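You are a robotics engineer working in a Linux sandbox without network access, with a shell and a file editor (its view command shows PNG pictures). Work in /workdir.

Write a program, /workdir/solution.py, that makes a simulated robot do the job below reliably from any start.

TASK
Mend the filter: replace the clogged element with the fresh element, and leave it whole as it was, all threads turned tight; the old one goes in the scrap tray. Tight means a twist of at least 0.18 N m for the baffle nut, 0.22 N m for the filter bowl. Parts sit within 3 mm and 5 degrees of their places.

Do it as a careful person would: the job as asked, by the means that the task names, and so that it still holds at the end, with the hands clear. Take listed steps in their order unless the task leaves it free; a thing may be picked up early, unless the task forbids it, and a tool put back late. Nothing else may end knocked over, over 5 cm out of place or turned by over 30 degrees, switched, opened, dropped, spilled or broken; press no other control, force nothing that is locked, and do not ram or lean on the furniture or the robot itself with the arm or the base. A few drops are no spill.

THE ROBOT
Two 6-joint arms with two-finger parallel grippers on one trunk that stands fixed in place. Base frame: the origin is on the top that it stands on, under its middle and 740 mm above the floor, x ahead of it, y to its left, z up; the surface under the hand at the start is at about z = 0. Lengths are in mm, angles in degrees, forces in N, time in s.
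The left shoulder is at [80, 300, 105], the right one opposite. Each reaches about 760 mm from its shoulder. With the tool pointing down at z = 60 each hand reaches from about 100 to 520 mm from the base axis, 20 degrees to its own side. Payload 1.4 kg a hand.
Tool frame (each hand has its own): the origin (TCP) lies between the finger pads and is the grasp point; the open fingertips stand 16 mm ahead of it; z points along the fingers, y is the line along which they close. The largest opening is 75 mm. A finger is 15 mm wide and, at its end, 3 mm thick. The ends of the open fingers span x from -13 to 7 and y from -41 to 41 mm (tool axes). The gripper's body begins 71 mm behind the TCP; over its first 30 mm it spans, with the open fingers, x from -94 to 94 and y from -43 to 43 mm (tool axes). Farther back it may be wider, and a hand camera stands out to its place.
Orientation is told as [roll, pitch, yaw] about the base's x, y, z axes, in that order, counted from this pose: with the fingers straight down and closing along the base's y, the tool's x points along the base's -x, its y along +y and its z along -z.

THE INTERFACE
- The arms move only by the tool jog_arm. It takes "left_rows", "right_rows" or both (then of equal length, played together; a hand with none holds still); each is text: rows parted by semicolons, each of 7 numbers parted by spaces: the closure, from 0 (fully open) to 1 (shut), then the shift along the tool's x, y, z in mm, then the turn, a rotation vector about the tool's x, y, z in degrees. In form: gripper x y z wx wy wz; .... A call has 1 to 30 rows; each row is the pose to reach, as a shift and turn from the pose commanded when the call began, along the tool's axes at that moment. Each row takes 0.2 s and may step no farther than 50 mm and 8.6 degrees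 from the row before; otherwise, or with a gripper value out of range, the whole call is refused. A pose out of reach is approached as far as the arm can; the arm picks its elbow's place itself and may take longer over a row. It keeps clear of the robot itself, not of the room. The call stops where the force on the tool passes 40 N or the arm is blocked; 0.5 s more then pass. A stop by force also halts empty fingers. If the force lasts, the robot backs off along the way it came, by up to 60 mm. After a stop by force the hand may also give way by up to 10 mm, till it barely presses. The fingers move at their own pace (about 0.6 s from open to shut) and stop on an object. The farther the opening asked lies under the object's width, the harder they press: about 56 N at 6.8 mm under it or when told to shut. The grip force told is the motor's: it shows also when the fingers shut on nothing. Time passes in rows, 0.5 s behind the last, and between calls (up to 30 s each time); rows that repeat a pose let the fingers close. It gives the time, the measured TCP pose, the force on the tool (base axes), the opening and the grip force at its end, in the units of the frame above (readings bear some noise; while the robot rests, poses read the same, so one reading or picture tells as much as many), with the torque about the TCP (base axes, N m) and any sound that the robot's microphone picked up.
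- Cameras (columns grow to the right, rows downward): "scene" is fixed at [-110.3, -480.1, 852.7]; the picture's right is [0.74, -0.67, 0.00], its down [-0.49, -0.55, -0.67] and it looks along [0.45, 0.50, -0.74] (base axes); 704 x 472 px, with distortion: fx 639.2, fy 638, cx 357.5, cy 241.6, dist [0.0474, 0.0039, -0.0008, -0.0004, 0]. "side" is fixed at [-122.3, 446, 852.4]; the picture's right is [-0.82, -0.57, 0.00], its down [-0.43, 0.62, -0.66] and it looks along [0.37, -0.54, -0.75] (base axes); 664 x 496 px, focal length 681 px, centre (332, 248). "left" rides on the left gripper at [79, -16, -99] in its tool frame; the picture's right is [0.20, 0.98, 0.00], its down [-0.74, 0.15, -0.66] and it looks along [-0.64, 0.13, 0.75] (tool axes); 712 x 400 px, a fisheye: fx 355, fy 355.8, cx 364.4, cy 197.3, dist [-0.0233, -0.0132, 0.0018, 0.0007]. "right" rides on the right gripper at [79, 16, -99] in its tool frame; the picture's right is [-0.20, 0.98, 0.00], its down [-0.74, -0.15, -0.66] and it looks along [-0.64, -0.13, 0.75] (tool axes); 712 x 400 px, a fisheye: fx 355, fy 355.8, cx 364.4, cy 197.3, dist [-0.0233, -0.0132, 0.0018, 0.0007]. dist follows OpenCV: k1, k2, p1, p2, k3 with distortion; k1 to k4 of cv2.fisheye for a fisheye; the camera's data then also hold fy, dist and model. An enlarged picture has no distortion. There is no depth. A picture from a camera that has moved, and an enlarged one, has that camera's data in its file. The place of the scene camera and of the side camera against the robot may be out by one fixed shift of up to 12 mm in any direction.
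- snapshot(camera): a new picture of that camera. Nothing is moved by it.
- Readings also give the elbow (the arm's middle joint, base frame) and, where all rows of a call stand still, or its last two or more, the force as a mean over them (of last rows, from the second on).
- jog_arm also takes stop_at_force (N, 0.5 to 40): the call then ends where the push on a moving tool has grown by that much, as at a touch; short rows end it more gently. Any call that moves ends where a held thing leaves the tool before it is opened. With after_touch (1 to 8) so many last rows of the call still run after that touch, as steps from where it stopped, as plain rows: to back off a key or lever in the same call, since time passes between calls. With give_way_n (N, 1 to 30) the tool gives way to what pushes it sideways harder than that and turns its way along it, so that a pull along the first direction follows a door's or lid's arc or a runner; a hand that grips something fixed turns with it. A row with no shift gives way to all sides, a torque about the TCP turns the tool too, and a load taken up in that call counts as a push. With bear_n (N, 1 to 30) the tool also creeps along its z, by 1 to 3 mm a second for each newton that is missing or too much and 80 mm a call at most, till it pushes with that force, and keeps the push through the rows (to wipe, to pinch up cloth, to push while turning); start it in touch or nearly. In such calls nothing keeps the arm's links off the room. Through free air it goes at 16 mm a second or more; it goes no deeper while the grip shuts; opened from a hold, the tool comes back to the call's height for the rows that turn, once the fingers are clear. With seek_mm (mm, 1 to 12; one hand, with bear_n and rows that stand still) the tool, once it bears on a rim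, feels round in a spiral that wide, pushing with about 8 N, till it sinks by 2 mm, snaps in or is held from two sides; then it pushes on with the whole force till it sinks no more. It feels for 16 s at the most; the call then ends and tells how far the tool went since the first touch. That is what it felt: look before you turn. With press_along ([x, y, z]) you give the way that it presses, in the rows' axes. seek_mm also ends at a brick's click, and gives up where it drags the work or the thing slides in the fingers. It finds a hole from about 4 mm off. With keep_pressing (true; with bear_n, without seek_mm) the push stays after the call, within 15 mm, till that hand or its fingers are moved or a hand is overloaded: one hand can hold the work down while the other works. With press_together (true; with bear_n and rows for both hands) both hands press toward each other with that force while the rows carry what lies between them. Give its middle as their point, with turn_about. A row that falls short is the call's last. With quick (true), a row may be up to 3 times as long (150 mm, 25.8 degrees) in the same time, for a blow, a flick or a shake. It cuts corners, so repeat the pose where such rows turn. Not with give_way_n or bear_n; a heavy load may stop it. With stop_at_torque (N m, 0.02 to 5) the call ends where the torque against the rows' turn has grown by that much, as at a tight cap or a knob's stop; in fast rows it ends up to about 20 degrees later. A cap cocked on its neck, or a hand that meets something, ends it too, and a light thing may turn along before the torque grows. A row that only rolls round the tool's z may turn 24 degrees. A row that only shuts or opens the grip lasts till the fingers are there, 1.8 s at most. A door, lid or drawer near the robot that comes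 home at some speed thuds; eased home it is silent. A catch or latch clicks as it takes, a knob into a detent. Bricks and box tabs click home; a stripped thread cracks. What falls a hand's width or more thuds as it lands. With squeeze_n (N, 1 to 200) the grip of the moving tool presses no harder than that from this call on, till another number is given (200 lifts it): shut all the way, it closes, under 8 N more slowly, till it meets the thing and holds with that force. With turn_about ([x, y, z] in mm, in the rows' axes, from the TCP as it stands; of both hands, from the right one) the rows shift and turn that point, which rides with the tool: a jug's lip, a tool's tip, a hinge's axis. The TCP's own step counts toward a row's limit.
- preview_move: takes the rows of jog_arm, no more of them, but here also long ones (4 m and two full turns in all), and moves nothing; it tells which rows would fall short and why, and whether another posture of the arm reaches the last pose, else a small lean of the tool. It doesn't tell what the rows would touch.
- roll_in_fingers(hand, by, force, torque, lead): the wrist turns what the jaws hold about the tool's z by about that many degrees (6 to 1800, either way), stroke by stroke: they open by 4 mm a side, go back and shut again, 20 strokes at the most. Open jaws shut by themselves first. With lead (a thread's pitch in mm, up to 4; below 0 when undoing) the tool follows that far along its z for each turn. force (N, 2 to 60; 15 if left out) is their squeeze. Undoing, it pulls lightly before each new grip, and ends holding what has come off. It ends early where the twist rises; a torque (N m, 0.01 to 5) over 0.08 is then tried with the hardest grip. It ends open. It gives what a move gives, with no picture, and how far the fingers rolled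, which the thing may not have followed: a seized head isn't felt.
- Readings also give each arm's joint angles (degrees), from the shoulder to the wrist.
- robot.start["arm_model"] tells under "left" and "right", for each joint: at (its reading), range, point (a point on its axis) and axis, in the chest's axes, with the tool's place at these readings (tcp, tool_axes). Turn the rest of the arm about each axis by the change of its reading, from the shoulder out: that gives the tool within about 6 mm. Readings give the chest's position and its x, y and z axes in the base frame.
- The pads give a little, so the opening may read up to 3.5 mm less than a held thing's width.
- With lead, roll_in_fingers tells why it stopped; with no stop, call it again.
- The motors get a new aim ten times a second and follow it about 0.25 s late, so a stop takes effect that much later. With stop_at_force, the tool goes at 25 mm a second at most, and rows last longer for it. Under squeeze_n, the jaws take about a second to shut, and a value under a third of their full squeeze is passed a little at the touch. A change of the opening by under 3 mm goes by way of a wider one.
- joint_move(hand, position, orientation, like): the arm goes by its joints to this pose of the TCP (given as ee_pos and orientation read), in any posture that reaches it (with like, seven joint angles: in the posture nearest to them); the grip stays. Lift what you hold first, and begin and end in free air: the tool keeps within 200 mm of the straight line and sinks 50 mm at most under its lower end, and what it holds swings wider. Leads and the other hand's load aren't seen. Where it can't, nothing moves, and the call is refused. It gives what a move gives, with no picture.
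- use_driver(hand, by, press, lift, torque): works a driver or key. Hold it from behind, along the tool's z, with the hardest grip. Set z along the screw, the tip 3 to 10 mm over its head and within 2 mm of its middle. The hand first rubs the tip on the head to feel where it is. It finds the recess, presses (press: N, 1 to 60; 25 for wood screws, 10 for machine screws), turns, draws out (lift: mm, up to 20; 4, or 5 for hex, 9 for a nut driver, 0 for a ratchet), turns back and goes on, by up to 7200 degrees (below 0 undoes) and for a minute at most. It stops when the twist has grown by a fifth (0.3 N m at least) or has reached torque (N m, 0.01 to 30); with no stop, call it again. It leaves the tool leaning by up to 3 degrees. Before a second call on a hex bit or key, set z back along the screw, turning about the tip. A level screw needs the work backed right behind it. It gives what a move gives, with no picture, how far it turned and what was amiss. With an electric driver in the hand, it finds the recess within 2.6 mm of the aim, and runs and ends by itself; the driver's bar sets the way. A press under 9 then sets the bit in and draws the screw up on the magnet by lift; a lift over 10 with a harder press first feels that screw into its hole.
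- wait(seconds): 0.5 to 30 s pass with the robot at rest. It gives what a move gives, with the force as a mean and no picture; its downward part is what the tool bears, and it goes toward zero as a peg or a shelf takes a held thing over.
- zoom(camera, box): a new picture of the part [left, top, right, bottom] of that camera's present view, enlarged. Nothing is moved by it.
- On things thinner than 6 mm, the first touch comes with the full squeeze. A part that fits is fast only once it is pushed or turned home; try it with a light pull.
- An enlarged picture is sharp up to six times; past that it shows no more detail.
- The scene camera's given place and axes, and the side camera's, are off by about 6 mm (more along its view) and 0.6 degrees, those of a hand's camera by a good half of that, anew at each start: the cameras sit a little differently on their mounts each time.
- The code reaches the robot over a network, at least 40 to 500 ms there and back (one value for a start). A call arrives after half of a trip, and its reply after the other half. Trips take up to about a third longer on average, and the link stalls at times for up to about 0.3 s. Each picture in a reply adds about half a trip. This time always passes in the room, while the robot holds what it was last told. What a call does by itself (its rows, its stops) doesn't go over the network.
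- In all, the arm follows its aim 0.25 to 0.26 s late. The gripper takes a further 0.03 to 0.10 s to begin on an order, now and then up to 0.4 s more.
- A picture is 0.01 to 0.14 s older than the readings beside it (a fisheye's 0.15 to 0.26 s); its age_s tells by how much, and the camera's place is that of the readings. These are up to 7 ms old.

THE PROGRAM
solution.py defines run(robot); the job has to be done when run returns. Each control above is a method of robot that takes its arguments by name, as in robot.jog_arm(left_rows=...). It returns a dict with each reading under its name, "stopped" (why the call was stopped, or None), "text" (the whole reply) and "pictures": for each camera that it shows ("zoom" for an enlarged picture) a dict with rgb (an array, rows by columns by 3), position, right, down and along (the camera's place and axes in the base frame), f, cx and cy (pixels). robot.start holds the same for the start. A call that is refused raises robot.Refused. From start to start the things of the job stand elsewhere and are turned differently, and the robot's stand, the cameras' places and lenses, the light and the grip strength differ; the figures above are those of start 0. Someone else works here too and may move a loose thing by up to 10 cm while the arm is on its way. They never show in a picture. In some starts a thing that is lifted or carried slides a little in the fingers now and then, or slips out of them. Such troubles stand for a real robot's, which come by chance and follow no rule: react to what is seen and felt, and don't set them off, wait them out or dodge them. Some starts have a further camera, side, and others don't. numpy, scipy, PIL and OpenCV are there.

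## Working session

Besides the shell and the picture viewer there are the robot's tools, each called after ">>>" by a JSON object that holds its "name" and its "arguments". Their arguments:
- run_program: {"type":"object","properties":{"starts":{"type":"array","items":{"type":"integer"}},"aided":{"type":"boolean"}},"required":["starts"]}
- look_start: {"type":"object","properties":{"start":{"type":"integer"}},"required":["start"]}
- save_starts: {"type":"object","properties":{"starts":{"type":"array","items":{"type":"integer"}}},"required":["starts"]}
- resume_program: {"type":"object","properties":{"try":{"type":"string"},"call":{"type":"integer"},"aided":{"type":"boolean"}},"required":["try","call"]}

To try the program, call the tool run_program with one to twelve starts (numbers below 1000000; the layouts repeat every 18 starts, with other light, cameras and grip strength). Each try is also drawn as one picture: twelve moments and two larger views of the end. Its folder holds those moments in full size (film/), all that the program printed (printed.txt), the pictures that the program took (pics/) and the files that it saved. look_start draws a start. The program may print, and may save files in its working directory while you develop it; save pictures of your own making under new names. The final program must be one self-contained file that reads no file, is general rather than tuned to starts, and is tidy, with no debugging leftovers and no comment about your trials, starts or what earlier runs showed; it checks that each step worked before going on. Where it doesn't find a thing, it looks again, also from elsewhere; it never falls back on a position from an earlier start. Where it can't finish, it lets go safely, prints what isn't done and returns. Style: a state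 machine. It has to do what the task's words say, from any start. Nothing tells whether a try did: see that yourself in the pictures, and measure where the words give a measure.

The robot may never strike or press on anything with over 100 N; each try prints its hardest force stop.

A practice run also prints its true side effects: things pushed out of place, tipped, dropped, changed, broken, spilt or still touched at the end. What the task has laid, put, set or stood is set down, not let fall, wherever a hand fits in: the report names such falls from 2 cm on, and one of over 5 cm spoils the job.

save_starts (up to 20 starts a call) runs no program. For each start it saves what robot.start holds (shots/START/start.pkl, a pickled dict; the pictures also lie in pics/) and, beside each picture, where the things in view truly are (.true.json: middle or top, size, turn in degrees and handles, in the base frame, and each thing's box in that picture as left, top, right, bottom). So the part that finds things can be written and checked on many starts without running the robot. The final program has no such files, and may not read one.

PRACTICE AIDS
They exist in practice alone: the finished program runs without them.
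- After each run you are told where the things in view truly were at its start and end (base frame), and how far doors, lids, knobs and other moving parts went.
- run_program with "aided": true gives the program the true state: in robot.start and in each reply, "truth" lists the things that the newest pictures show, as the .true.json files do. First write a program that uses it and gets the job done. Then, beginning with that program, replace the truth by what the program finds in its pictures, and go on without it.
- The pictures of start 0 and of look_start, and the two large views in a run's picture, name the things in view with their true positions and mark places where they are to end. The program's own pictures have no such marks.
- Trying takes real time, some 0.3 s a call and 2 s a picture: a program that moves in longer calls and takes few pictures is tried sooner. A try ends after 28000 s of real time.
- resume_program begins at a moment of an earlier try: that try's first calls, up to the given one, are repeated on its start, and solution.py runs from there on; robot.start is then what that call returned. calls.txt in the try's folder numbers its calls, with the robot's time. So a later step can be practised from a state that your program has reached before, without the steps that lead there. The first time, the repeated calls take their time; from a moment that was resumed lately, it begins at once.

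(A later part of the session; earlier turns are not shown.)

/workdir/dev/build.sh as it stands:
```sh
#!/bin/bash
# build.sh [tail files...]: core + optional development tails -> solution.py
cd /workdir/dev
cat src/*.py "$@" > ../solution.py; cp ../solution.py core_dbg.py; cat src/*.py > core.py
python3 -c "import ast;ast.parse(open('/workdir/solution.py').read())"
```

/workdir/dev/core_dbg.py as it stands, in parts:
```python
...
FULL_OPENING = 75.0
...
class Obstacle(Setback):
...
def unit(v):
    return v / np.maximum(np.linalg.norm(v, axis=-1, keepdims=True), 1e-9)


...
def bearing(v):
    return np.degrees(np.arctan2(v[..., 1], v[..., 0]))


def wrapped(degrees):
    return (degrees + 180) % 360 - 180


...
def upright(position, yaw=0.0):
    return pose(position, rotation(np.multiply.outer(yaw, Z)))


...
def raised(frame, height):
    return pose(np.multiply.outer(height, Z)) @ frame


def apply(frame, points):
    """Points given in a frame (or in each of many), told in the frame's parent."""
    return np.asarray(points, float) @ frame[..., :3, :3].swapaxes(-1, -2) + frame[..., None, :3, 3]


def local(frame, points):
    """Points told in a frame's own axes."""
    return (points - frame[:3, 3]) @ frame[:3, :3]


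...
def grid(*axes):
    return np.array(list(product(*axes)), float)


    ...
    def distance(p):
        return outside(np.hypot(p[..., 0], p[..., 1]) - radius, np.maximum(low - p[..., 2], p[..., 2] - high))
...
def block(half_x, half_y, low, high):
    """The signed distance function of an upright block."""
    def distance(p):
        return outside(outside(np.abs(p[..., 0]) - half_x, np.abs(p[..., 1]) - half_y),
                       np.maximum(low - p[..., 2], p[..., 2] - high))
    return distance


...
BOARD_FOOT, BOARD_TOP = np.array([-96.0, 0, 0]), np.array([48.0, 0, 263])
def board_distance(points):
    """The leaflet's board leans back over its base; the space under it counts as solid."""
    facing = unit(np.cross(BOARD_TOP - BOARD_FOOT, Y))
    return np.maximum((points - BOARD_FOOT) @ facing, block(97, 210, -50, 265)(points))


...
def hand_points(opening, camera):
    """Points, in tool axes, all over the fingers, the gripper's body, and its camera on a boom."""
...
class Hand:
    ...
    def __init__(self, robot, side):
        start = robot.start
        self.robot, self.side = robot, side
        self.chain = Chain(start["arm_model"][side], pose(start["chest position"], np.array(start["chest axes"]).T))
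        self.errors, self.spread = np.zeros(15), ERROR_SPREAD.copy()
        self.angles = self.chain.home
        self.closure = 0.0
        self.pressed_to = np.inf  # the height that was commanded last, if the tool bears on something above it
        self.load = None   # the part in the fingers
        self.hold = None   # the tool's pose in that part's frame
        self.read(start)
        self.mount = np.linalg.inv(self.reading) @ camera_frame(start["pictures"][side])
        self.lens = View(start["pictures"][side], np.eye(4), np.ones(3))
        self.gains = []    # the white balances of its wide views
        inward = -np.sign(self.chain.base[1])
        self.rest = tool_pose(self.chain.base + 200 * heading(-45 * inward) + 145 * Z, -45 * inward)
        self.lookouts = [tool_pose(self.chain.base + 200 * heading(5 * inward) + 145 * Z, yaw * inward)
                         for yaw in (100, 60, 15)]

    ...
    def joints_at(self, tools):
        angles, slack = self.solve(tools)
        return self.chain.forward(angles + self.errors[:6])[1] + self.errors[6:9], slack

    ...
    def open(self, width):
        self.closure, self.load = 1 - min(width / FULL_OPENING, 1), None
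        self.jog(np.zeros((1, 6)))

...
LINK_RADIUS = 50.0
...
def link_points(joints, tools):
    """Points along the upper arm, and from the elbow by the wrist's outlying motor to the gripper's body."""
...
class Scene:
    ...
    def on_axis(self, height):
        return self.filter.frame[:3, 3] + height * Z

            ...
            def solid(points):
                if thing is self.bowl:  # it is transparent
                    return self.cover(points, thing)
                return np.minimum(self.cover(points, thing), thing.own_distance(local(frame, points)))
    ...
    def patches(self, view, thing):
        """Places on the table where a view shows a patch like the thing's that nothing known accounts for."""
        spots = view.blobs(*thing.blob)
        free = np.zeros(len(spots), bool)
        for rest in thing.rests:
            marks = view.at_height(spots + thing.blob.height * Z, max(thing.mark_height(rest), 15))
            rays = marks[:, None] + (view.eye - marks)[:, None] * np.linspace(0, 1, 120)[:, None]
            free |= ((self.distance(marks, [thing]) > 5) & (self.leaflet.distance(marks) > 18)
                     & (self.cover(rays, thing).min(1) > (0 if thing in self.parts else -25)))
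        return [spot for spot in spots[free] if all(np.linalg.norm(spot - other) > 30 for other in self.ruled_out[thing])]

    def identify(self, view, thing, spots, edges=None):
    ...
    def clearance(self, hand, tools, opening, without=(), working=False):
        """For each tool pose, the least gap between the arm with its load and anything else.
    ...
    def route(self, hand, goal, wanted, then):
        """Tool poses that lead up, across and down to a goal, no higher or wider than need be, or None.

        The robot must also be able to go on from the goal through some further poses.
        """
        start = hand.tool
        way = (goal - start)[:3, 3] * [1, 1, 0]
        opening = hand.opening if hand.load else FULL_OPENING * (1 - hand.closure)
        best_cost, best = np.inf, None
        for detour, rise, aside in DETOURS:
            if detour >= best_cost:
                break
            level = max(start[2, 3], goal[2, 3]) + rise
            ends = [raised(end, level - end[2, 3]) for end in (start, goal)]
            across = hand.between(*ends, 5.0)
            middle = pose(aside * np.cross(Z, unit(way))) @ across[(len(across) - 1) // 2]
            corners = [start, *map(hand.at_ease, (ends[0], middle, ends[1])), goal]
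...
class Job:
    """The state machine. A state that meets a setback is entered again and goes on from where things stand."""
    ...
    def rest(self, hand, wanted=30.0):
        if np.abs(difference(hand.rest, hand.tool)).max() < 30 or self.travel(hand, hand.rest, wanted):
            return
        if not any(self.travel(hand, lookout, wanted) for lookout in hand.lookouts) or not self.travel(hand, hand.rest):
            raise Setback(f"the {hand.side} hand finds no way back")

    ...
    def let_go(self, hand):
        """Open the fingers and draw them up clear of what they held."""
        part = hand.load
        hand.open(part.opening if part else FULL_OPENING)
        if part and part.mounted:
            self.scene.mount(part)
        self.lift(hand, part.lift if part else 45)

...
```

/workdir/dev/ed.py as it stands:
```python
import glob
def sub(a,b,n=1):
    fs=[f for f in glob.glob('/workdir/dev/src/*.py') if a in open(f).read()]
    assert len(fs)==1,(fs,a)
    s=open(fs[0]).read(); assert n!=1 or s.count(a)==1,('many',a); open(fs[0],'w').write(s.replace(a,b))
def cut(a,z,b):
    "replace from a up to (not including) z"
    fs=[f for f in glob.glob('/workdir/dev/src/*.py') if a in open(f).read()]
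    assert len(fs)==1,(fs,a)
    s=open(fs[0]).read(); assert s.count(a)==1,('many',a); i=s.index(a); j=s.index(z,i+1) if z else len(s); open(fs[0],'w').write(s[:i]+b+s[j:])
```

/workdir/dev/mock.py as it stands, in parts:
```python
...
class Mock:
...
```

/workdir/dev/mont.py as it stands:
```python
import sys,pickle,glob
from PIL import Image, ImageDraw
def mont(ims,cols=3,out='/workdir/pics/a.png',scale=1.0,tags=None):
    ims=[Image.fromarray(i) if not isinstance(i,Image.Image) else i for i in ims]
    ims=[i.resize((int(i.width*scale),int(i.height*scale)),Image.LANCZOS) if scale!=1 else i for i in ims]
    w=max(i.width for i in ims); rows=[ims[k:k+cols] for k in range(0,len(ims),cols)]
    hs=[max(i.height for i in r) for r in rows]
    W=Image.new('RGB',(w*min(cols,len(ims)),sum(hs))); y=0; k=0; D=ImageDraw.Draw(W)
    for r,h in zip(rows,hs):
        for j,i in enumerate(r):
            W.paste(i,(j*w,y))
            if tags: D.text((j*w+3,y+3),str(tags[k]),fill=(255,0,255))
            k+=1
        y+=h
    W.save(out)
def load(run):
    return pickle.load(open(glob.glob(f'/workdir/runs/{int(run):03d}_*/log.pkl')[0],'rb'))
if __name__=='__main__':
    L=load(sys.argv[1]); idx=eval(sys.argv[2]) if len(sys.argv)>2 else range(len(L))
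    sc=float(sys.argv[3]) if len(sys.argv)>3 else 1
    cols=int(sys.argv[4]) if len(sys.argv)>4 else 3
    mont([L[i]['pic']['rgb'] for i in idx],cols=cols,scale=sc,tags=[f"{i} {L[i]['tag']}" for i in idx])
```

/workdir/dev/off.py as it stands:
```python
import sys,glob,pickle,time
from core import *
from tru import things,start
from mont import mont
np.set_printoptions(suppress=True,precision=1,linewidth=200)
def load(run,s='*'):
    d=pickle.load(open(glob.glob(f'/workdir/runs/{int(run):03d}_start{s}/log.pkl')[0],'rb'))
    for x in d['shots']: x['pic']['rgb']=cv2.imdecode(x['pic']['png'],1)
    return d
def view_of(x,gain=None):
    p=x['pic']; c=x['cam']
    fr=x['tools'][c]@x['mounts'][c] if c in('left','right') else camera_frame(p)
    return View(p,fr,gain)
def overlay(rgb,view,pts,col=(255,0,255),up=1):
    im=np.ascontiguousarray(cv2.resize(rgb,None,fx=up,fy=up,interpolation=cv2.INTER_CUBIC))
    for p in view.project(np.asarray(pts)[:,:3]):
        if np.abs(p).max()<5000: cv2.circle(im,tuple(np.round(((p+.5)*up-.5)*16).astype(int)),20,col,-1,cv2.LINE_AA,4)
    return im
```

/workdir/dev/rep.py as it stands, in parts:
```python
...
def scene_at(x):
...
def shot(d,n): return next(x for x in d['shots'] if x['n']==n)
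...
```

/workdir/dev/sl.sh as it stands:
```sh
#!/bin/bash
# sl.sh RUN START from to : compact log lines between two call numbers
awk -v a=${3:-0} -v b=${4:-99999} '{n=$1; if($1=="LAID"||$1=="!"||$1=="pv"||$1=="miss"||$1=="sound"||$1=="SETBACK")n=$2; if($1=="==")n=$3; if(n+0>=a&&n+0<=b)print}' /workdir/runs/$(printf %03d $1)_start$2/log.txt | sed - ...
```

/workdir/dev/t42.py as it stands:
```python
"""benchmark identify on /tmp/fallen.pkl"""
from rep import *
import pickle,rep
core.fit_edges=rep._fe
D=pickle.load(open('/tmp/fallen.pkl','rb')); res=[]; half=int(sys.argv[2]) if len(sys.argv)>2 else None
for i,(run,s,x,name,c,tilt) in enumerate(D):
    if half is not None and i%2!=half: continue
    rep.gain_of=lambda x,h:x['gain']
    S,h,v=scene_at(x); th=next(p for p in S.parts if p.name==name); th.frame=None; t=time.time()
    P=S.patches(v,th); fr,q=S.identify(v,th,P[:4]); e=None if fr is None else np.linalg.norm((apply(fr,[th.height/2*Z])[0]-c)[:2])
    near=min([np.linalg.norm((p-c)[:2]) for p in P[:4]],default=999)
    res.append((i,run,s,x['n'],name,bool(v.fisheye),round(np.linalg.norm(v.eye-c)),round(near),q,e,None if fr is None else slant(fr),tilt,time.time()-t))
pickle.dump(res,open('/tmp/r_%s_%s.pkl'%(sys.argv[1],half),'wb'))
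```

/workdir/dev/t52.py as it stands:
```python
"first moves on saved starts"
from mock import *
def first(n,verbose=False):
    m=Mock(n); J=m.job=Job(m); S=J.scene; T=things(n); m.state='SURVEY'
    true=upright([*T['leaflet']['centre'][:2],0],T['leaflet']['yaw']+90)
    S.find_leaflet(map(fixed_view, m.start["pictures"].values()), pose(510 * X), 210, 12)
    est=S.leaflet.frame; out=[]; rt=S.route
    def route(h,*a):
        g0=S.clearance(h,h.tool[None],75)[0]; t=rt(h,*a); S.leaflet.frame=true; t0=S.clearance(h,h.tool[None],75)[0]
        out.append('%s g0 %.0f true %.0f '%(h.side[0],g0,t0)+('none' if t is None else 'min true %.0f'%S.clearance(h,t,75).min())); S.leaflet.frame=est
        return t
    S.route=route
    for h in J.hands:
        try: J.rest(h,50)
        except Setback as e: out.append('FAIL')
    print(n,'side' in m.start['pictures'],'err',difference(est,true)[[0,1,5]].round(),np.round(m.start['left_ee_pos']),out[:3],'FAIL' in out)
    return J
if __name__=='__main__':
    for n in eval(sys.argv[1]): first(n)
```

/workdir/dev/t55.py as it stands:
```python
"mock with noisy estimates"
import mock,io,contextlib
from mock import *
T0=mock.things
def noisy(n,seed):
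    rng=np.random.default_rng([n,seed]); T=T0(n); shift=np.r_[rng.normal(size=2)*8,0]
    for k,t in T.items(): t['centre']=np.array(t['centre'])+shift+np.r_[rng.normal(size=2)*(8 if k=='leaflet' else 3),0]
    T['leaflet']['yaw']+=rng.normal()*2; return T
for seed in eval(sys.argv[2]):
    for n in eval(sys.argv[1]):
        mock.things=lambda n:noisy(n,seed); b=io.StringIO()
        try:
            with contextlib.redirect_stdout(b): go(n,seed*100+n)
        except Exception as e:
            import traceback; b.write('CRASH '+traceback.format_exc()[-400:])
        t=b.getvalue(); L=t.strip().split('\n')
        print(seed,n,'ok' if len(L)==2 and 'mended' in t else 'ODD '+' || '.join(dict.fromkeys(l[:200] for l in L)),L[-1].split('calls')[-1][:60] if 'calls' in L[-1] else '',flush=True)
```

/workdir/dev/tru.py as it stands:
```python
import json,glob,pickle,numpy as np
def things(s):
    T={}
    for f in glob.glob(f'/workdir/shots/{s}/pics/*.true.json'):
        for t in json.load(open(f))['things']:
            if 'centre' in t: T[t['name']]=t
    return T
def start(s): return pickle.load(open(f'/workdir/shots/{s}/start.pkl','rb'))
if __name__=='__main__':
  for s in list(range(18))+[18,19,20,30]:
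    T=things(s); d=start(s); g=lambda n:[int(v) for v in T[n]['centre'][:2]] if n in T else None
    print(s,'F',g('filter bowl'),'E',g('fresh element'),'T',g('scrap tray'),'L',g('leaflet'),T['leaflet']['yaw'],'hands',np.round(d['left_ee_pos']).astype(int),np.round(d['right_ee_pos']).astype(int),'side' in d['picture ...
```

```bash
cd /workdir/dev; export OMP_NUM_THREADS=1; cat t41.py | cut -c1-260; timeout 400 python3 t41.py | tail -3; ls -la /tmp/fallen.pkl
```

```text
"""collect views in which a loose part shows (truth), for a benchmark of identify / confirm"""
from rep import *
import glob,pickle,os
out=[]
for d_ in sorted(glob.glob('/workdir/runs/03[346]_start*')):
    run,s=os.path.basename(d_).split('_start')
    if not os.path.exists(d_+'/log.pkl'): continue
    d=load(int(run),s); last={}
    for x in d['shots']:
        st=x['stack']
        if not ('look_at' in st or 'find' in st or 'spot' in st) or x['cam'] not in('left','right'): continue
        S,h,v=scene_at(x)
        for p in S.parts:
            t=x['truth'].get(p.name)
            if not t or (t.get('tilt') or 0)<45 or t['centre'][2]>35 or any(hh.load is p for hh in S.hands): continue
            c=np.array(t['centre'],float)
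            F=np.array([*d['shots'][0]['truth']['filter bowl']['centre'][:2],0.]); c=c-F+S.on_axis(0)
            px=v.project(c[None]); loc=(c-v.eye)@v.frame[:3,2]
            if loc>0 and v.shows(px)[0] and (v.fisheye or (np.abs(px-v.size/2)<v.size*.42).all()):
                key=(p.name,x['cam'],v.fisheye,tuple((v.eye/25).round()))
                if key in last: continue
                last[key]=1; y={k:x[k] for k in x if k!='log'}; y['gain']=v.gain; out.append((run,s,y,p.name,c,t['tilt']))
pickle.dump(out,open('/tmp/fallen.pkl','wb')); print(len(out),Counter((o[3],o[2]['pic'].get('model')) for o in out))
70 Counter({('fresh element', 'fisheye'): 15, ('fresh element', None): 14, ('filter bowl', 'fisheye'): 12, ('baffle nut', 'fisheye'): 8, ('clogged element', 'fisheye'): 7, ('filter bowl', None): 6, ('clogged element', None): 4, ('baffle nut', None): 4})
-rw-r--r-- 1 agent agent 110169015 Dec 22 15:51 /tmp/fallen.pkl
```

```bash
cd /workdir/dev; export OMP_NUM_THREADS=1; rm /tmp/r_*.pkl; mkdir -p /tmp/old; cat src_041/*.py > /tmp/old/core.py; cp rep.py off.py tru.py mont.py t42.py /tmp/old/; (cd /tmp/old; python3 t42.py old); python3 t42.py new; python3 t43.py old new | awk -F'|' 'NF<3 || substr($2,1,5)!=substr($3,1,5)' | cut -c1-150
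```

```text
old 52 of 70 wrong 4 close ok 22 of 28 time 125 max 3
new 52 of 70 wrong 4 close ok 22 of 28 time 168 max 8
```

```bash
cd /workdir/dev; export OMP_NUM_THREADS=1; cat > t59.py <<'E'
"when does the leaflet or the tray move"
import glob,pickle,sys
for f in sorted(glob.glob('/workdir/runs/0[34][0-9]_start*/log.pkl')):
    run,s=f.split('/')[-2].split('_start')
    if int(run)<33: continue
    if len(sys.argv)>1 and int(s)%18!=int(sys.argv[1]): continue
    d=pickle.load(open(f,'rb')); last=None; out=[]
    for x in d['shots']:
        t=x['truth'].get('leaflet')
        if t and (t['centre'],t['yaw'])!=last: last=(t['centre'],t['yaw']); out.append('%d %s %s %s'%(x['n'],x['stack'][0][:8],t['centre'][:2],t['yaw']))
    if len(out)>1 or len(sys.argv)>1: print(run,s,out,flush=True)
E
python3 t59.py 2; echo; python3 t59.py; ./sl.sh 43 254 0 60 150 | head -12
```

```text
033 56 ['9 SURVEY [390.0, 45.0] -85.0']
034 20 ['9 SURVEY [390.0, 44.0] -85.0']
036 56 ['9 SURVEY [389.0, 45.0] -85.0']
039 218 ['9 SURVEY [390.0, 44.0] -85.0']
041 236 []
043 236 ['9 SURVEY [390.0, 44.0] -85.0']
043 254 ['9 SURVEY [389.0, 45.0] -85.0']

041 237 ['17 SURVEY [478.0, 9.0] -91.0', '220 REMOVE_N [478.0, 12.0] -91.0', '291 FIT_NUT [480.0, 23.0] -91.0']
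043 251 ['7 SURVEY [606.0, -99.0] -96.0', '113 REMOVE_B [608.0, -99.0] -95.0']
== SURVEY 0 cpu 0
15 22s find_fingers True [77.8 17.7 -102.1]
17 22s spot filter True q0.79 n108 me [0. 0. 0.] t0 true None
17 22s correct True R[79.2 -274.4 143.6] y100 l2 w74.8 F[0 0 -1] Mz-0.03 d [3. -6.1 -0.6 1.6 1.4 -0.2] q0.79 n106
17 22s spot tray False me None true [10. 220. 13.] t0
17 22s spot fresh False me None true [-121. -58. 20.] t0
20 31s correct True R[75.4 -266.5 145. ] y61 l1 w74.8 F[0 1 -1] Mz0.01 d [2.1 1.5 0.2 0. 0.3 0.6] q0.86 n90
20 31s spot tray False q0.00 n0 me None true [10. 220. 13.] t0
20 31s spot fresh True q0.28 n26 me [-120.2 -61.2 20. ] t0 true [-121. -58. 20.] t0
23 35s correct True R[76.2 -267.5 145.6] y15 l0 w74.8 F[0 0 -1] Mz0.00 d [1.2 1.5 0.5 -0. 0.1 0.2] q0.93 n52
23 35s spot tray False me None true [10. 220. 13.] t0
26 39s correct True R[-45.6 -119.3 147.1] y66 l1 w74.8 F[1 0 1] Mz0.03 d [3.1 1.1 -3.1 -1.2 -0.3 0.3] q0.87 n87
```

```bash
cd /workdir/dev; export OMP_NUM_THREADS=1; cat > t60.py <<'E'
"leaflet estimate against the truth, after the survey"
from off import *
E=[]
for f in sorted(glob.glob('/workdir/runs/04[0-9]_start*/log.pkl')+glob.glob('/workdir/runs/039_start*/log.pkl')):
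    run,s=f.split('/')[-2].split('_start'); d=pickle.load(open(f,'rb'))
    x=next((x for x in d['shots'] if x['stack'][0]!='SURVEY'),None)
    if x is None: continue
    t=x['truth']['leaflet']; F=np.array([*d['shots'][0]['truth']['filter bowl']['centre'][:2],0.]); fr=x['frames']
    dy=wrapped(bearing(fr['filter'][:3,0])*2)/2
    true=upright(fr['filter'][:3,3],dy)@upright(np.r_[t['centre'][:2],0]-F,t['yaw']+90)
    e=np.linalg.inv(true)@fr['leaflet']; E.append([*e[:2,3],bearing(e[:3,0])])
    if np.abs(E[-1]).max()>10 or s=='237': print(run,s,int(s)%18,np.round(E[-1]),'filter yaw',dy.round(1))
print(len(E),np.mean(E,0),np.std(E,0))
E
python3 t60.py; ./sl.sh 41 237 212 232 150; ./sl.sh 43 255 212 236 150 | grep -E "approach|lower"
```

```text
039 222 6 [ 4. 13. -2.] filter yaw 1.3
041 237 3 [ 3. 11. -1.] filter yaw -0.5
041 244 10 [ 4. 19. -0.] filter yaw -1.5
043 236 2 [-0. 11.  1.] filter yaw 1.5
47 [3.5 0.4 0.2] [2.2 6.1 0.9]
212 390s approach right tilt 7 aside -10 merit 25 rank 0
213 390s gauge nut True R[60.9 -240.4 60.5] y-1 l7 w23.4 F[-3 -1 -1] Mz0.05 hold [-1.5 -0.1 23.7] 7 0 q0.98 n50 me [62.5 -240.4 45.8] t0 true [66. -23
217 398s lower nut 3.2 R[59.7 -241.6 26.9] y-1 l7 w23.1 F[0 -1 6] Mz0.01
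219 402s lift R[59.9 -240.4 73.7] y-1 l7 w50.1 F[-4 -2 -3] Mz0.03
220 402s look_at nut True R[59.9 -240.4 73.7] y-1 l7 w50.1 F[-4 -2 -3] Mz0.03 q0.95 n56 me [60. -241.7 7.5] t0 true [64. -236. 9.] t0
== SCRAP_CLOGGED 220 cpu 14
227 418s approach left tilt 7 aside 0 merit 9 rank 0
228 418s correct True L[-0.5 3.3 129.7] y-55 l7 w55.0 F[0 1 1] Mz0.02 d [1.1 0.6 0. 0.2 -0.2 -0. ] q0.76 n79
231 423s correct True L[-1.4 2. 80.2] y-55 l6 w55.0 F[0 0 0] Mz-0.02 d [0.6 0.8 0.1 0.1 -0. 0. ] q0.87 n80
232 426s grip clogged L[-0.7 1.4 79.7] y-55 l7 w29.4 F[-1 -1 0] Mz0.01 hold [-1.6 -0. 29.7] 7 0
218 389s approach left tilt 8 aside 0 merit 6 rank 0
224 398s lower clogged -2.8 L[13. 222.2 34.8] y-22 l7 w29.2 F[1 0 6] Mz0.02
```

```bash
cd /workdir/dev; export OMP_NUM_THREADS=1; cat > t61.py <<'E'
from rep import *
d=load(41,237)
for n in (213,220,280,291):
    x=shot(d,n); S,h,v=scene_at(x); t=d['shots'][20]['truth']['leaflet']; F=np.array([*d['shots'][0]['truth']['filter bowl']['centre'][:2],0.])
    est=S.leaflet.frame; true=upright(S.on_axis(0),-0.5)@upright(np.r_[478,9,0]-F,-1)
    for name,fr in(('est',est),('true',true)):
        S.leaflet.frame=fr
        for dz in (0,-40):
            tools=raised(h.tool,np.array([dz])); joints,_=h.joints_at(tools); up,lo=link_points(joints,tools); P=apply(tools,hand_points(h.opening,h.mount))
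            a=S.leaflet.distance(P)[0]; b=S.leaflet.distance(lo)[0]-LINK_RADIUS
            print(n,name,dz,'hand %.0f'%a.min(),local(tools[0],P[0,a.argmin()]).round(),'links %.0f #%d'%(b.min(),b.argmin()),local(fr,lo[0,b.argmin()]).round())
E
python3 t61.py; ls ../runs/041_start237/film
```

```text
213 est 0 hand 24 [-94.  43. -71.] links 38 #7 [ -67. -267.  236.]
213 est -40 hand 19 [-94.  43. -71.] links 19 #7 [ -67. -267.  196.]
213 true 0 hand 25 [-94.  43. -71.] links 40 #7 [ -69. -254.  236.]
213 true -40 hand 7 [-94.  43. -71.] links 20 #7 [ -69. -254.  196.]
220 est 0 hand 31 [-94.  43. -71.] links 44 #7 [ -67. -267.  249.]
220 est -40 hand 19 [-94.  43. -71.] links 25 #7 [ -67. -267.  209.]
220 true 0 hand 31 [-94.  22. -71.] links 45 #7 [ -68. -254.  249.]
220 true -40 hand 12 [-94.  43. -71.] links 26 #7 [ -68. -254.  209.]
280 est 0 hand 31 [-94.  43. -71.] links 45 #7 [ -69. -269.  247.]
280 est -40 hand 21 [-94.  43. -71.] links 25 #7 [ -69. -269.  207.]
280 true 0 hand 31 [-94.  21. -71.] links 46 #7 [ -70. -256.  247.]
280 true -40 hand 12 [-94.  43. -71.] links 27 #7 [ -70. -256.  207.]
291 est 0 hand 46 [-94.  22. -71.] links 63 #10 [ -87. -270.  252.]
291 est -40 hand 31 [-94.  43. -71.] links 44 #10 [ -87. -270.  212.]
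291 true 0 hand 44 [-94.  -0. -71.] links 65 #10 [ -89. -258.  252.]
291 true -40 hand 28 [-94.  22. -71.] links 45 #10 [ -89. -258.  212.]
00_0s.png
01_45s.png
02_68s.png
03_108s.png
04_141s.png
05_204s.png
06_263s.png
07_367s.png
08_457s.png
09_630s.png
10_740s.png
11_853s.png
```

View /workdir/runs/041_start237/film.png

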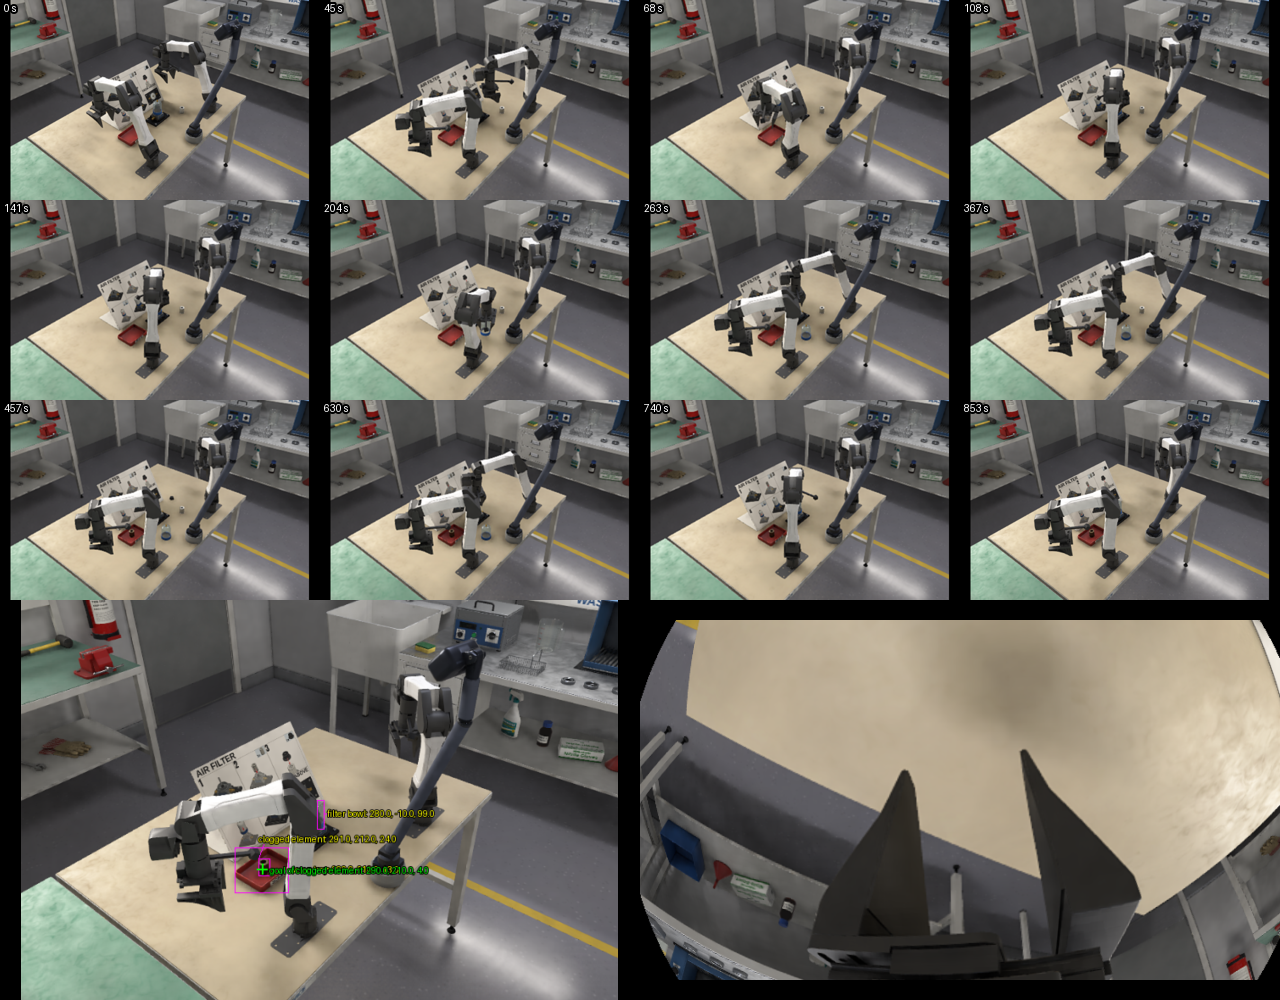

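```bash
cd /workdir/dev; export OMP_NUM_THREADS=1; python3 - <<'E'
from ed import *
sub('''    """The leaflet's board leans back over its base; the space under it counts as solid."""''',
    '''    """The leaflet's board leans back over its base; the space under it and a margin beside it count as solid."""''')
sub('block(97, 210, -50, 265)','block(97, 225, -50, 265)')
sub('''        self.closure = 0.0
''','''        self.closure = 0.0
        self.gape = FULL_OPENING  # how wide the fingers were opened last
''')
sub('''        self.closure, self.load = 1 - min(width / FULL_OPENING, 1), None
''','''        self.gape, self.closure, self.load = width, 1 - width / FULL_OPENING, None
''')
sub('''        hand.open(part.opening if part else FULL_OPENING)
''','''        hand.open(hand.gape)
''')
sub('''        opening = hand.opening if hand.load else FULL_OPENING * (1 - hand.closure)
''','''        opening = hand.opening if hand.load else hand.gape
''')
sub('''        return [spot for spot in spots[free] if all(np.linalg.norm(spot - other) > 30 for other in self.ruled_out[thing])]
''','''        ruled_out = self.ruled_out[thing]
        return [spot for spot in spots[free] if all(np.linalg.norm(spot - other) > 30 for other in ruled_out)]
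''')
E
./build.sh trace.py; awk 'length>120{print FILENAME": "FNR}' src/*.py; grep -n "\.open(" src/*.py; python3 t52.py '[2,236,1010,1118,1154,10,28,15,33,3]' | cut -c1-150; timeout 450 python3 t55.py 'range(18)' 'range(1,5)' > m0.txt; grep -c " ok" m0.txt; grep ODD m0.txt | cut -c1-500
```

```text
src/06_job.py:193:                    hand.open(opening)
src/06_job.py:420:        hand.open(hand.gape)
src/06_job.py:503:        hand.open(part.opening)
2 True err [ 11. -15.   5.] [400. 300. 110.] ['r g0 35 true 50 min true 49', 'l g0 -26 true -34 min true -37'] False
236 True err [-1. 14. -0.] [401. 298. 119.] ['r g0 63 true 50 min true 48', 'l g0 -42 true -36 min true -38'] False
1010 True err [11. 14. -0.] [400. 297. 112.] ['r g0 62 true 49 min true 49', 'l g0 -44 true -35 min true -38'] False
1118 True err [11. 14. -0.] [400. 298. 109.] ['r g0 63 true 50 min true 47', 'l g0 -43 true -34 min true -37'] False
1154 True err [11. 14. -0.] [400. 298. 108.] ['r g0 62 true 50 min true 47', 'l g0 -44 true -35 min true -36'] False
10 True err [4. 7. 1.] [396. 297. 118.] ['r g0 21 true 14 min true 26', 'l g0 -8 true -1 min true 0'] False
28 True err [4. 7. 1.] [396. 297. 118.] ['r g0 21 true 14 min true 26', 'l g0 -8 true -1 min true 0'] False
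15 True err [8. 9. 0.] [396. 296. 115.] ['r g0 14 true 8 min true 21', 'l g0 98 true 98 min true 49'] False
33 True err [-4.  9.  0.] [396. 296. 115.] ['r g0 4 true 8 min true 22', 'l g0 98 true 98 min true 49'] False
3 True err [  8. -23.   1.] [395. 297. 114.] ['r g0 10 true 16 min true 16', 'l g0 21 true 9 min true 20'] False
60
```

```bash
cd /workdir/dev; wc -l m0.txt; grep -c " ok" m0.txt; grep ODD m0.txt | cut -c1-400; diff -r src src_041 | grep -c '^[<>]'; grep -n "gape" src/*.py | cut -c1-140; pgrep -af "t55|mock" | head
```

```text
60 m0.txt
60
39
src/04_arm.py:101:        self.gape = FULL_OPENING  # how wide the fingers were opened last
src/04_arm.py:284:        self.gape, self.closure, self.load = width, 1 - width / FULL_OPENING, None
src/05_scene.py:309:        opening = hand.opening if hand.load else hand.gape
src/06_job.py:420:        hand.open(hand.gape)
```

```bash
cd /workdir/dev; export OMP_NUM_THREADS=1; cat > t62.py <<'E'
"first move with wrong leaflet estimates; true gap by the unpadded board"
from mock import *
def bare(points):
    facing = unit(np.cross(BOARD_TOP - BOARD_FOOT, Y))
    return np.maximum((points - BOARD_FOOT) @ facing, block(97, 210, -50, 265)(points))
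for n in eval(sys.argv[1]):
    res=[]
    for e in grid([-25,0,25],[-28,-14,0,14,28],[-5,0,5]):
        m=Mock(n); J=m.job=Job(m); S=J.scene; T=things(n); m.state='SURVEY'
        true=upright([*T['leaflet']['centre'][:2],0],T['leaflet']['yaw']+90); S.leaflet.frame=est=true@upright(e*[1,1,0],e[2]); rt=S.route; loss=[]
        def route(h,*a):
            t=rt(h,*a)
            if t is not None:
                S.leaflet.frame=true; S.leaflet.solids=[bare]; loss.append(S.clearance(h,t,75).min()-min(S.clearance(h,h.tool[None],75)[0],10)); S.leaflet.frame=est; S.leaflet.solids=[board_distance]
            return t
        S.route=route
        try:
            for h in J.hands: J.rest(h,50)
            res.append((min(loss),e))
        except Setback: res.append((None,e))
    bad=[e.astype(int).tolist() for l,e in res if l is None]; deep=[(round(l),e.astype(int).tolist()) for l,e in res if l is not None and l<-4]
    print(n,'no way',len(bad),bad[:8],'deeper',len(deep),deep[:6],flush=True)
E
timeout 550 python3 t62.py '[236,10,3,15]'
```

```text
236 no way 0 [] deeper 0 []
10 no way 0 [] deeper 0 []
3 no way 0 [] deeper 0 []
15 no way 0 [] deeper 0 []
```

```bash
cd /workdir/dev; cp -r src src_044; ./build.sh trace.py
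```

```text
(no output)
```

>>> {"name": "run_program", "arguments": {"starts": [251,257,258,259,260,261,262,263,264,265,266,267], "aided": true}}

```text
start 251: the program ran to its end; ended at 859 s after 440 calls; force stops 0; side effects: none; picture: runs/044_start251/film.png
truly, at the start (base frame, mm): fresh element middle [137.0, -254.0, 20.0], turned -75.0 degrees; baffle nut middle [280.0, -60.0, 99.0], turned -90.0 degrees; filter bowl middle [280.0, -60.0, 99.0], turned -90.0 degrees; clogged element middle [280.0, -60.0, 70.0], turned -90.0 degrees; scrap tray top [290.0, 160.0, 4.0], turned -90.0 degrees; scrap tray middle [290.0, 160.0, 13.0], turned -90.0 degrees; leaflet middle [606.0, -99.0, 133.0], turned -96.0 degrees
truly, at the end (base frame, mm): fresh element middle [280.0, -60.0, 70.0], turned -109.0 degrees; baffle nut middle [280.0, -60.0, 99.0], turned -2.0 degrees; filter bowl middle [280.0, -60.0, 99.0], turned 50.0 degrees; clogged element middle [292.0, 160.0, 24.0], turned -64.0 degrees; scrap tray top [290.0, 160.0, 4.0], turned -90.0 degrees; scrap tray middle [290.0, 160.0, 13.0], turned -90.0 degrees
The filter is mended.

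start 257: the program ran to its end; ended at 838 s after 483 calls; force stops 0; side effects: none; picture: runs/044_start257/film.png
truly, at the start (base frame, mm): fresh element middle [169.0, -119.0, 20.0], turned -60.0 degrees; baffle nut middle [280.0, -10.0, 99.0], turned -90.0 degrees; filter bowl middle [280.0, -10.0, 99.0], turned -90.0 degrees; clogged element middle [280.0, -10.0, 70.0], turned -90.0 degrees; scrap tray top [290.0, 210.0, 4.0], turned -90.0 degrees; scrap tray middle [290.0, 210.0, 13.0], turned -90.0 degrees; leaflet middle [627.0, -60.0, 133.0], turned -85.0 degrees
truly, at the end (base frame, mm): fresh element middle [280.0, -11.0, 70.0], turned -66.0 degrees; baffle nut middle [280.0, -10.0, 99.0], turned 97.0 degrees; filter bowl middle [280.0, -10.0, 99.0], turned 52.0 degrees; clogged element middle [290.0, 211.0, 24.0], turned -65.0 degrees; scrap tray top [290.0, 210.0, 4.0], turned -90.0 degrees; scrap tray middle [290.0, 210.0, 13.0], turned -90.0 degrees
Setback in 'take the baffle nut off': the baffle nut has slipped out of the fingers
The filter is mended.

start 258: the program ran to its end; ended at 773 s after 424 calls; force stops 0; side effects: none; picture: runs/044_start258/film.png
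truly, at the start (base frame, mm): fresh element middle [366.0, -116.0, 20.0], turned 38.0 degrees; baffle nut middle [280.0, -10.0, 99.0], turned -90.0 degrees; filter bowl middle [280.0, -10.0, 99.0], turned -90.0 degrees; clogged element middle [280.0, -10.0, 70.0], turned -90.0 degrees; scrap tray top [290.0, 210.0, 4.0], turned -90.0 degrees; scrap tray middle [290.0, 210.0, 13.0], turned -90.0 degrees; leaflet middle [583.0, -7.0, 133.0], turned -82.0 degrees
truly, at the end (base frame, mm): fresh element middle [279.0, -10.0, 70.0], turned 61.0 degrees; baffle nut middle [280.0, -10.0, 99.0], turned -6.0 degrees; filter bowl middle [280.0, -10.0, 99.0], turned -10.0 degrees; clogged element middle [297.0, 210.0, 24.0], turned -58.0 degrees; scrap tray top [290.0, 210.0, 4.0], turned -90.0 degrees; scrap tray middle [290.0, 210.0, 13.0], turned -90.0 degrees
The filter is mended.

start 259: the program ran to its end; ended at 735 s after 423 calls; force stops 0; side effects: none; picture: runs/044_start259/film.png
truly, at the start (base frame, mm): fresh element middle [398.0, -97.0, 20.0], turned -66.0 degrees; baffle nut middle [280.0, -110.0, 99.0], turned -90.0 degrees; filter bowl middle [280.0, -110.0, 99.0], turned -90.0 degrees; clogged element middle [280.0, -110.0, 70.0], turned -90.0 degrees; scrap tray top [290.0, 110.0, 4.0], turned -90.0 degrees; leaflet middle [554.0, -220.0, 133.0], turned -91.0 degrees; scrap tray middle [290.0, 110.0, 13.0], turned -90.0 degrees
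truly, at the end (base frame, mm): fresh element middle [280.0, -110.0, 70.0], turned -64.0 degrees; baffle nut middle [280.0, -110.0, 99.0], turned -6.0 degrees; filter bowl middle [280.0, -110.0, 99.0], turned 55.0 degrees; clogged element middle [293.0, 112.0, 24.0], turned -73.0 degrees; scrap tray top [290.0, 110.0, 4.0], turned -90.0 degrees; scrap tray middle [290.0, 110.0, 13.0], turned -90.0 degrees; leaflet middle [554.0, -220.0, 133.0], turned -91.0 degrees
The filter is mended.

start 260: the program ran to its end; ended at 750 s after 413 calls; force stops 0; side effects: none; picture: runs/044_start260/film.png
truly, at the start (base frame, mm): fresh element middle [224.0, -116.0, 20.0], turned 2.0 degrees; baffle nut middle [280.0, -10.0, 99.0], turned -90.0 degrees; filter bowl middle [280.0, -10.0, 99.0], turned -90.0 degrees; clogged element middle [280.0, -10.0, 70.0], turned -90.0 degrees; scrap tray top [290.0, 210.0, 4.0], turned -90.0 degrees; scrap tray middle [290.0, 210.0, 13.0], turned -90.0 degrees; leaflet middle [529.0, 96.0, 133.0], turned -72.0 degrees
truly, at the end (base frame, mm): fresh element middle [280.0, -10.0, 70.0], turned 7.0 degrees; baffle nut middle [280.0, -10.0, 99.0], turned 17.0 degrees; filter bowl middle [280.0, -10.0, 99.0], turned -27.0 degrees; clogged element middle [291.0, 212.0, 24.0], turned -58.0 degrees; scrap tray top [290.0, 210.0, 4.0], turned -90.0 degrees; scrap tray middle [290.0, 210.0, 13.0], turned -90.0 degrees; leaflet middle [529.0, 96.0, 133.0], turned -72.0 degrees
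The filter is mended.

start 261: the program ran to its end; ended at 781 s after 430 calls; force stops 0; side effects: none; picture: runs/044_start261/film.png
truly, at the start (base frame, mm): fresh element middle [265.0, -134.0, 20.0], turned -141.0 degrees; baffle nut middle [280.0, -10.0, 99.0], turned -90.0 degrees; filter bowl middle [280.0, -10.0, 99.0], turned -90.0 degrees; clogged element middle [280.0, -10.0, 70.0], turned -90.0 degrees; scrap tray top [290.0, 210.0, 4.0], turned -90.0 degrees; scrap tray middle [290.0, 210.0, 13.0], turned -90.0 degrees; leaflet middle [496.0, -35.0, 133.0], turned -90.0 degrees
truly, at the end (base frame, mm): fresh element middle [280.0, -10.0, 70.0], turned -126.0 degrees; baffle nut middle [280.0, -10.0, 99.0], turned 53.0 degrees; filter bowl middle [280.0, -10.0, 99.0], turned -17.0 degrees; clogged element middle [290.0, 211.0, 24.0], turned -60.0 degrees; scrap tray top [290.0, 210.0, 4.0], turned -90.0 degrees; scrap tray middle [290.0, 210.0, 13.0], turned -90.0 degrees
The filter is mended.

start 262: the program ran to its end; ended at 746 s after 419 calls; force stops 0; side effects: none; picture: runs/044_start262/film.png
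truly, at the start (base frame, mm): fresh element middle [174.0, -126.0, 20.0], turned -112.0 degrees; baffle nut middle [230.0, -10.0, 99.0], turned -90.0 degrees; filter bowl middle [230.0, -10.0, 99.0], turned -90.0 degrees; clogged element middle [230.0, -10.0, 70.0], turned -90.0 degrees; scrap tray top [240.0, 210.0, 4.0], turned -90.0 degrees; scrap tray middle [240.0, 210.0, 13.0], turned -90.0 degrees; leaflet middle [470.0, 7.0, 133.0], turned -86.0 degrees
truly, at the end (base frame, mm): fresh element middle [230.0, -10.0, 70.0], turned -108.0 degrees; baffle nut middle [230.0, -10.0, 99.0], turned 12.0 degrees; filter bowl middle [230.0, -10.0, 99.0], turned 50.0 degrees; clogged element middle [244.0, 212.0, 24.0], turned -56.0 degrees; scrap tray top [240.0, 210.0, 4.0], turned -90.0 degrees; scrap tray middle [240.0, 210.0, 13.0], turned -90.0 degrees
The filter is mended.

start 263: the program ran to its end; ended at 818 s after 426 calls; force stops 0; side effects: none; picture: runs/044_start263/film.png
truly, at the start (base frame, mm): fresh element middle [146.0, -235.0, 20.0], turned -163.0 degrees; baffle nut middle [180.0, -60.0, 99.0], turned -90.0 degrees; filter bowl middle [180.0, -60.0, 99.0], turned -90.0 degrees; clogged element middle [180.0, -60.0, 70.0], turned -90.0 degrees; scrap tray top [190.0, 160.0, 4.0], turned -90.0 degrees; leaflet middle [455.0, -118.0, 133.0], turned -85.0 degrees; scrap tray middle [190.0, 160.0, 13.0], turned -90.0 degrees
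truly, at the end (base frame, mm): fresh element middle [179.0, -60.0, 70.0], turned -99.0 degrees; baffle nut middle [180.0, -60.0, 99.0], turned 14.0 degrees; filter bowl middle [180.0, -60.0, 99.0], turned -59.0 degrees; clogged element middle [195.0, 157.0, 24.0], turned -62.0 degrees; scrap tray top [190.0, 160.0, 4.0], turned -90.0 degrees; scrap tray middle [190.0, 160.0, 13.0], turned -90.0 degrees; leaflet middle [455.0, -118.0, 133.0], turned -85.0 degrees
The filter is mended.

start 264: the program ran to its end; ended at 746 s after 423 calls; force stops 0; side effects: none; picture: runs/044_start264/film.png
truly, at the start (base frame, mm): fresh element middle [168.0, -110.0, 20.0], turned 66.0 degrees; baffle nut middle [230.0, 40.0, 99.0], turned -90.0 degrees; filter bowl middle [230.0, 40.0, 99.0], turned -90.0 degrees; clogged element middle [230.0, 40.0, 70.0], turned -90.0 degrees; scrap tray top [240.0, 260.0, 4.0], turned -90.0 degrees; scrap tray middle [240.0, 260.0, 13.0], turned -90.0 degrees; leaflet middle [492.0, -83.0, 133.0], turned -84.0 degrees
truly, at the end (base frame, mm): fresh element middle [230.0, 39.0, 70.0], turned 71.0 degrees; baffle nut middle [230.0, 40.0, 99.0], turned 40.0 degrees; filter bowl middle [230.0, 40.0, 99.0], turned 31.0 degrees; clogged element middle [245.0, 261.0, 24.0], turned -34.0 degrees; scrap tray top [240.0, 260.0, 4.0], turned -90.0 degrees; scrap tray middle [240.0, 260.0, 13.0], turned -90.0 degrees
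The filter is mended.

start 265: the program ran to its end; ended at 724 s after 414 calls; force stops 0; side effects: none; picture: runs/044_start265/film.png
truly, at the start (base frame, mm): fresh element middle [163.0, -80.0, 20.0], turned 19.0 degrees; baffle nut middle [280.0, -110.0, 99.0], turned -90.0 degrees; filter bowl middle [280.0, -110.0, 99.0], turned -90.0 degrees; clogged element middle [280.0, -110.0, 70.0], turned -90.0 degrees; scrap tray top [290.0, 110.0, 4.0], turned -90.0 degrees; scrap tray middle [290.0, 110.0, 13.0], turned -90.0 degrees; leaflet middle [626.0, -180.0, 133.0], turned -84.0 degrees
truly, at the end (base frame, mm): fresh element middle [281.0, -110.0, 70.0], turned -4.0 degrees; baffle nut middle [280.0, -110.0, 99.0], turned -22.0 degrees; filter bowl middle [280.0, -110.0, 99.0], turned -4.0 degrees; clogged element middle [291.0, 113.0, 24.0], turned -71.0 degrees; scrap tray top [290.0, 110.0, 4.0], turned -90.0 degrees; scrap tray middle [290.0, 110.0, 13.0], turned -90.0 degrees
The filter is mended.

start 266: the program ran to its end; ended at 711 s after 411 calls; force stops 0; side effects: none; picture: runs/044_start266/film.png
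truly, at the start (base frame, mm): fresh element middle [355.0, 11.0, 20.0], turned -61.0 degrees; baffle nut middle [280.0, -60.0, 99.0], turned -90.0 degrees; filter bowl middle [280.0, -60.0, 99.0], turned -90.0 degrees; clogged element middle [280.0, -60.0, 70.0], turned -90.0 degrees; scrap tray top [290.0, 160.0, 4.0], turned -90.0 degrees; scrap tray middle [290.0, 160.0, 13.0], turned -90.0 degrees; leaflet middle [536.0, -121.0, 133.0], turned -90.0 degrees
truly, at the end (base frame, mm): fresh element middle [280.0, -59.0, 70.0], turned -39.0 degrees; baffle nut middle [280.0, -60.0, 99.0], turned 12.0 degrees; filter bowl middle [280.0, -60.0, 99.0], turned 50.0 degrees; clogged element middle [297.0, 159.0, 24.0], turned -66.0 degrees; scrap tray top [290.0, 160.0, 4.0], turned -90.0 degrees; scrap tray middle [290.0, 160.0, 13.0], turned -90.0 degrees
The filter is mended.

start 267: the program ran to its end; ended at 687 s after 411 calls; force stops 0; side effects: none; picture: runs/044_start267/film.png
truly, at the start (base frame, mm): fresh element middle [224.0, -187.0, 20.0], turned -71.0 degrees; baffle nut middle [230.0, -60.0, 99.0], turned -90.0 degrees; filter bowl middle [230.0, -60.0, 99.0], turned -90.0 degrees; clogged element middle [230.0, -60.0, 70.0], turned -90.0 degrees; scrap tray top [240.0, 160.0, 4.0], turned -90.0 degrees; leaflet middle [490.0, -196.0, 133.0], turned -95.0 degrees; scrap tray middle [240.0, 160.0, 13.0], turned -90.0 degrees
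truly, at the end (base frame, mm): fresh element middle [229.0, -60.0, 70.0], turned -39.0 degrees; baffle nut middle [230.0, -60.0, 99.0], turned 53.0 degrees; filter bowl middle [230.0, -60.0, 99.0], turned 61.0 degrees; clogged element middle [242.0, 161.0, 24.0], turned -57.0 degrees; scrap tray top [240.0, 160.0, 4.0], turned -90.0 degrees; scrap tray middle [240.0, 160.0, 13.0], turned -90.0 degrees; leaflet middle [490.0, -196.0, 133.0], turned -95.0 degrees
The filter is mended.
```

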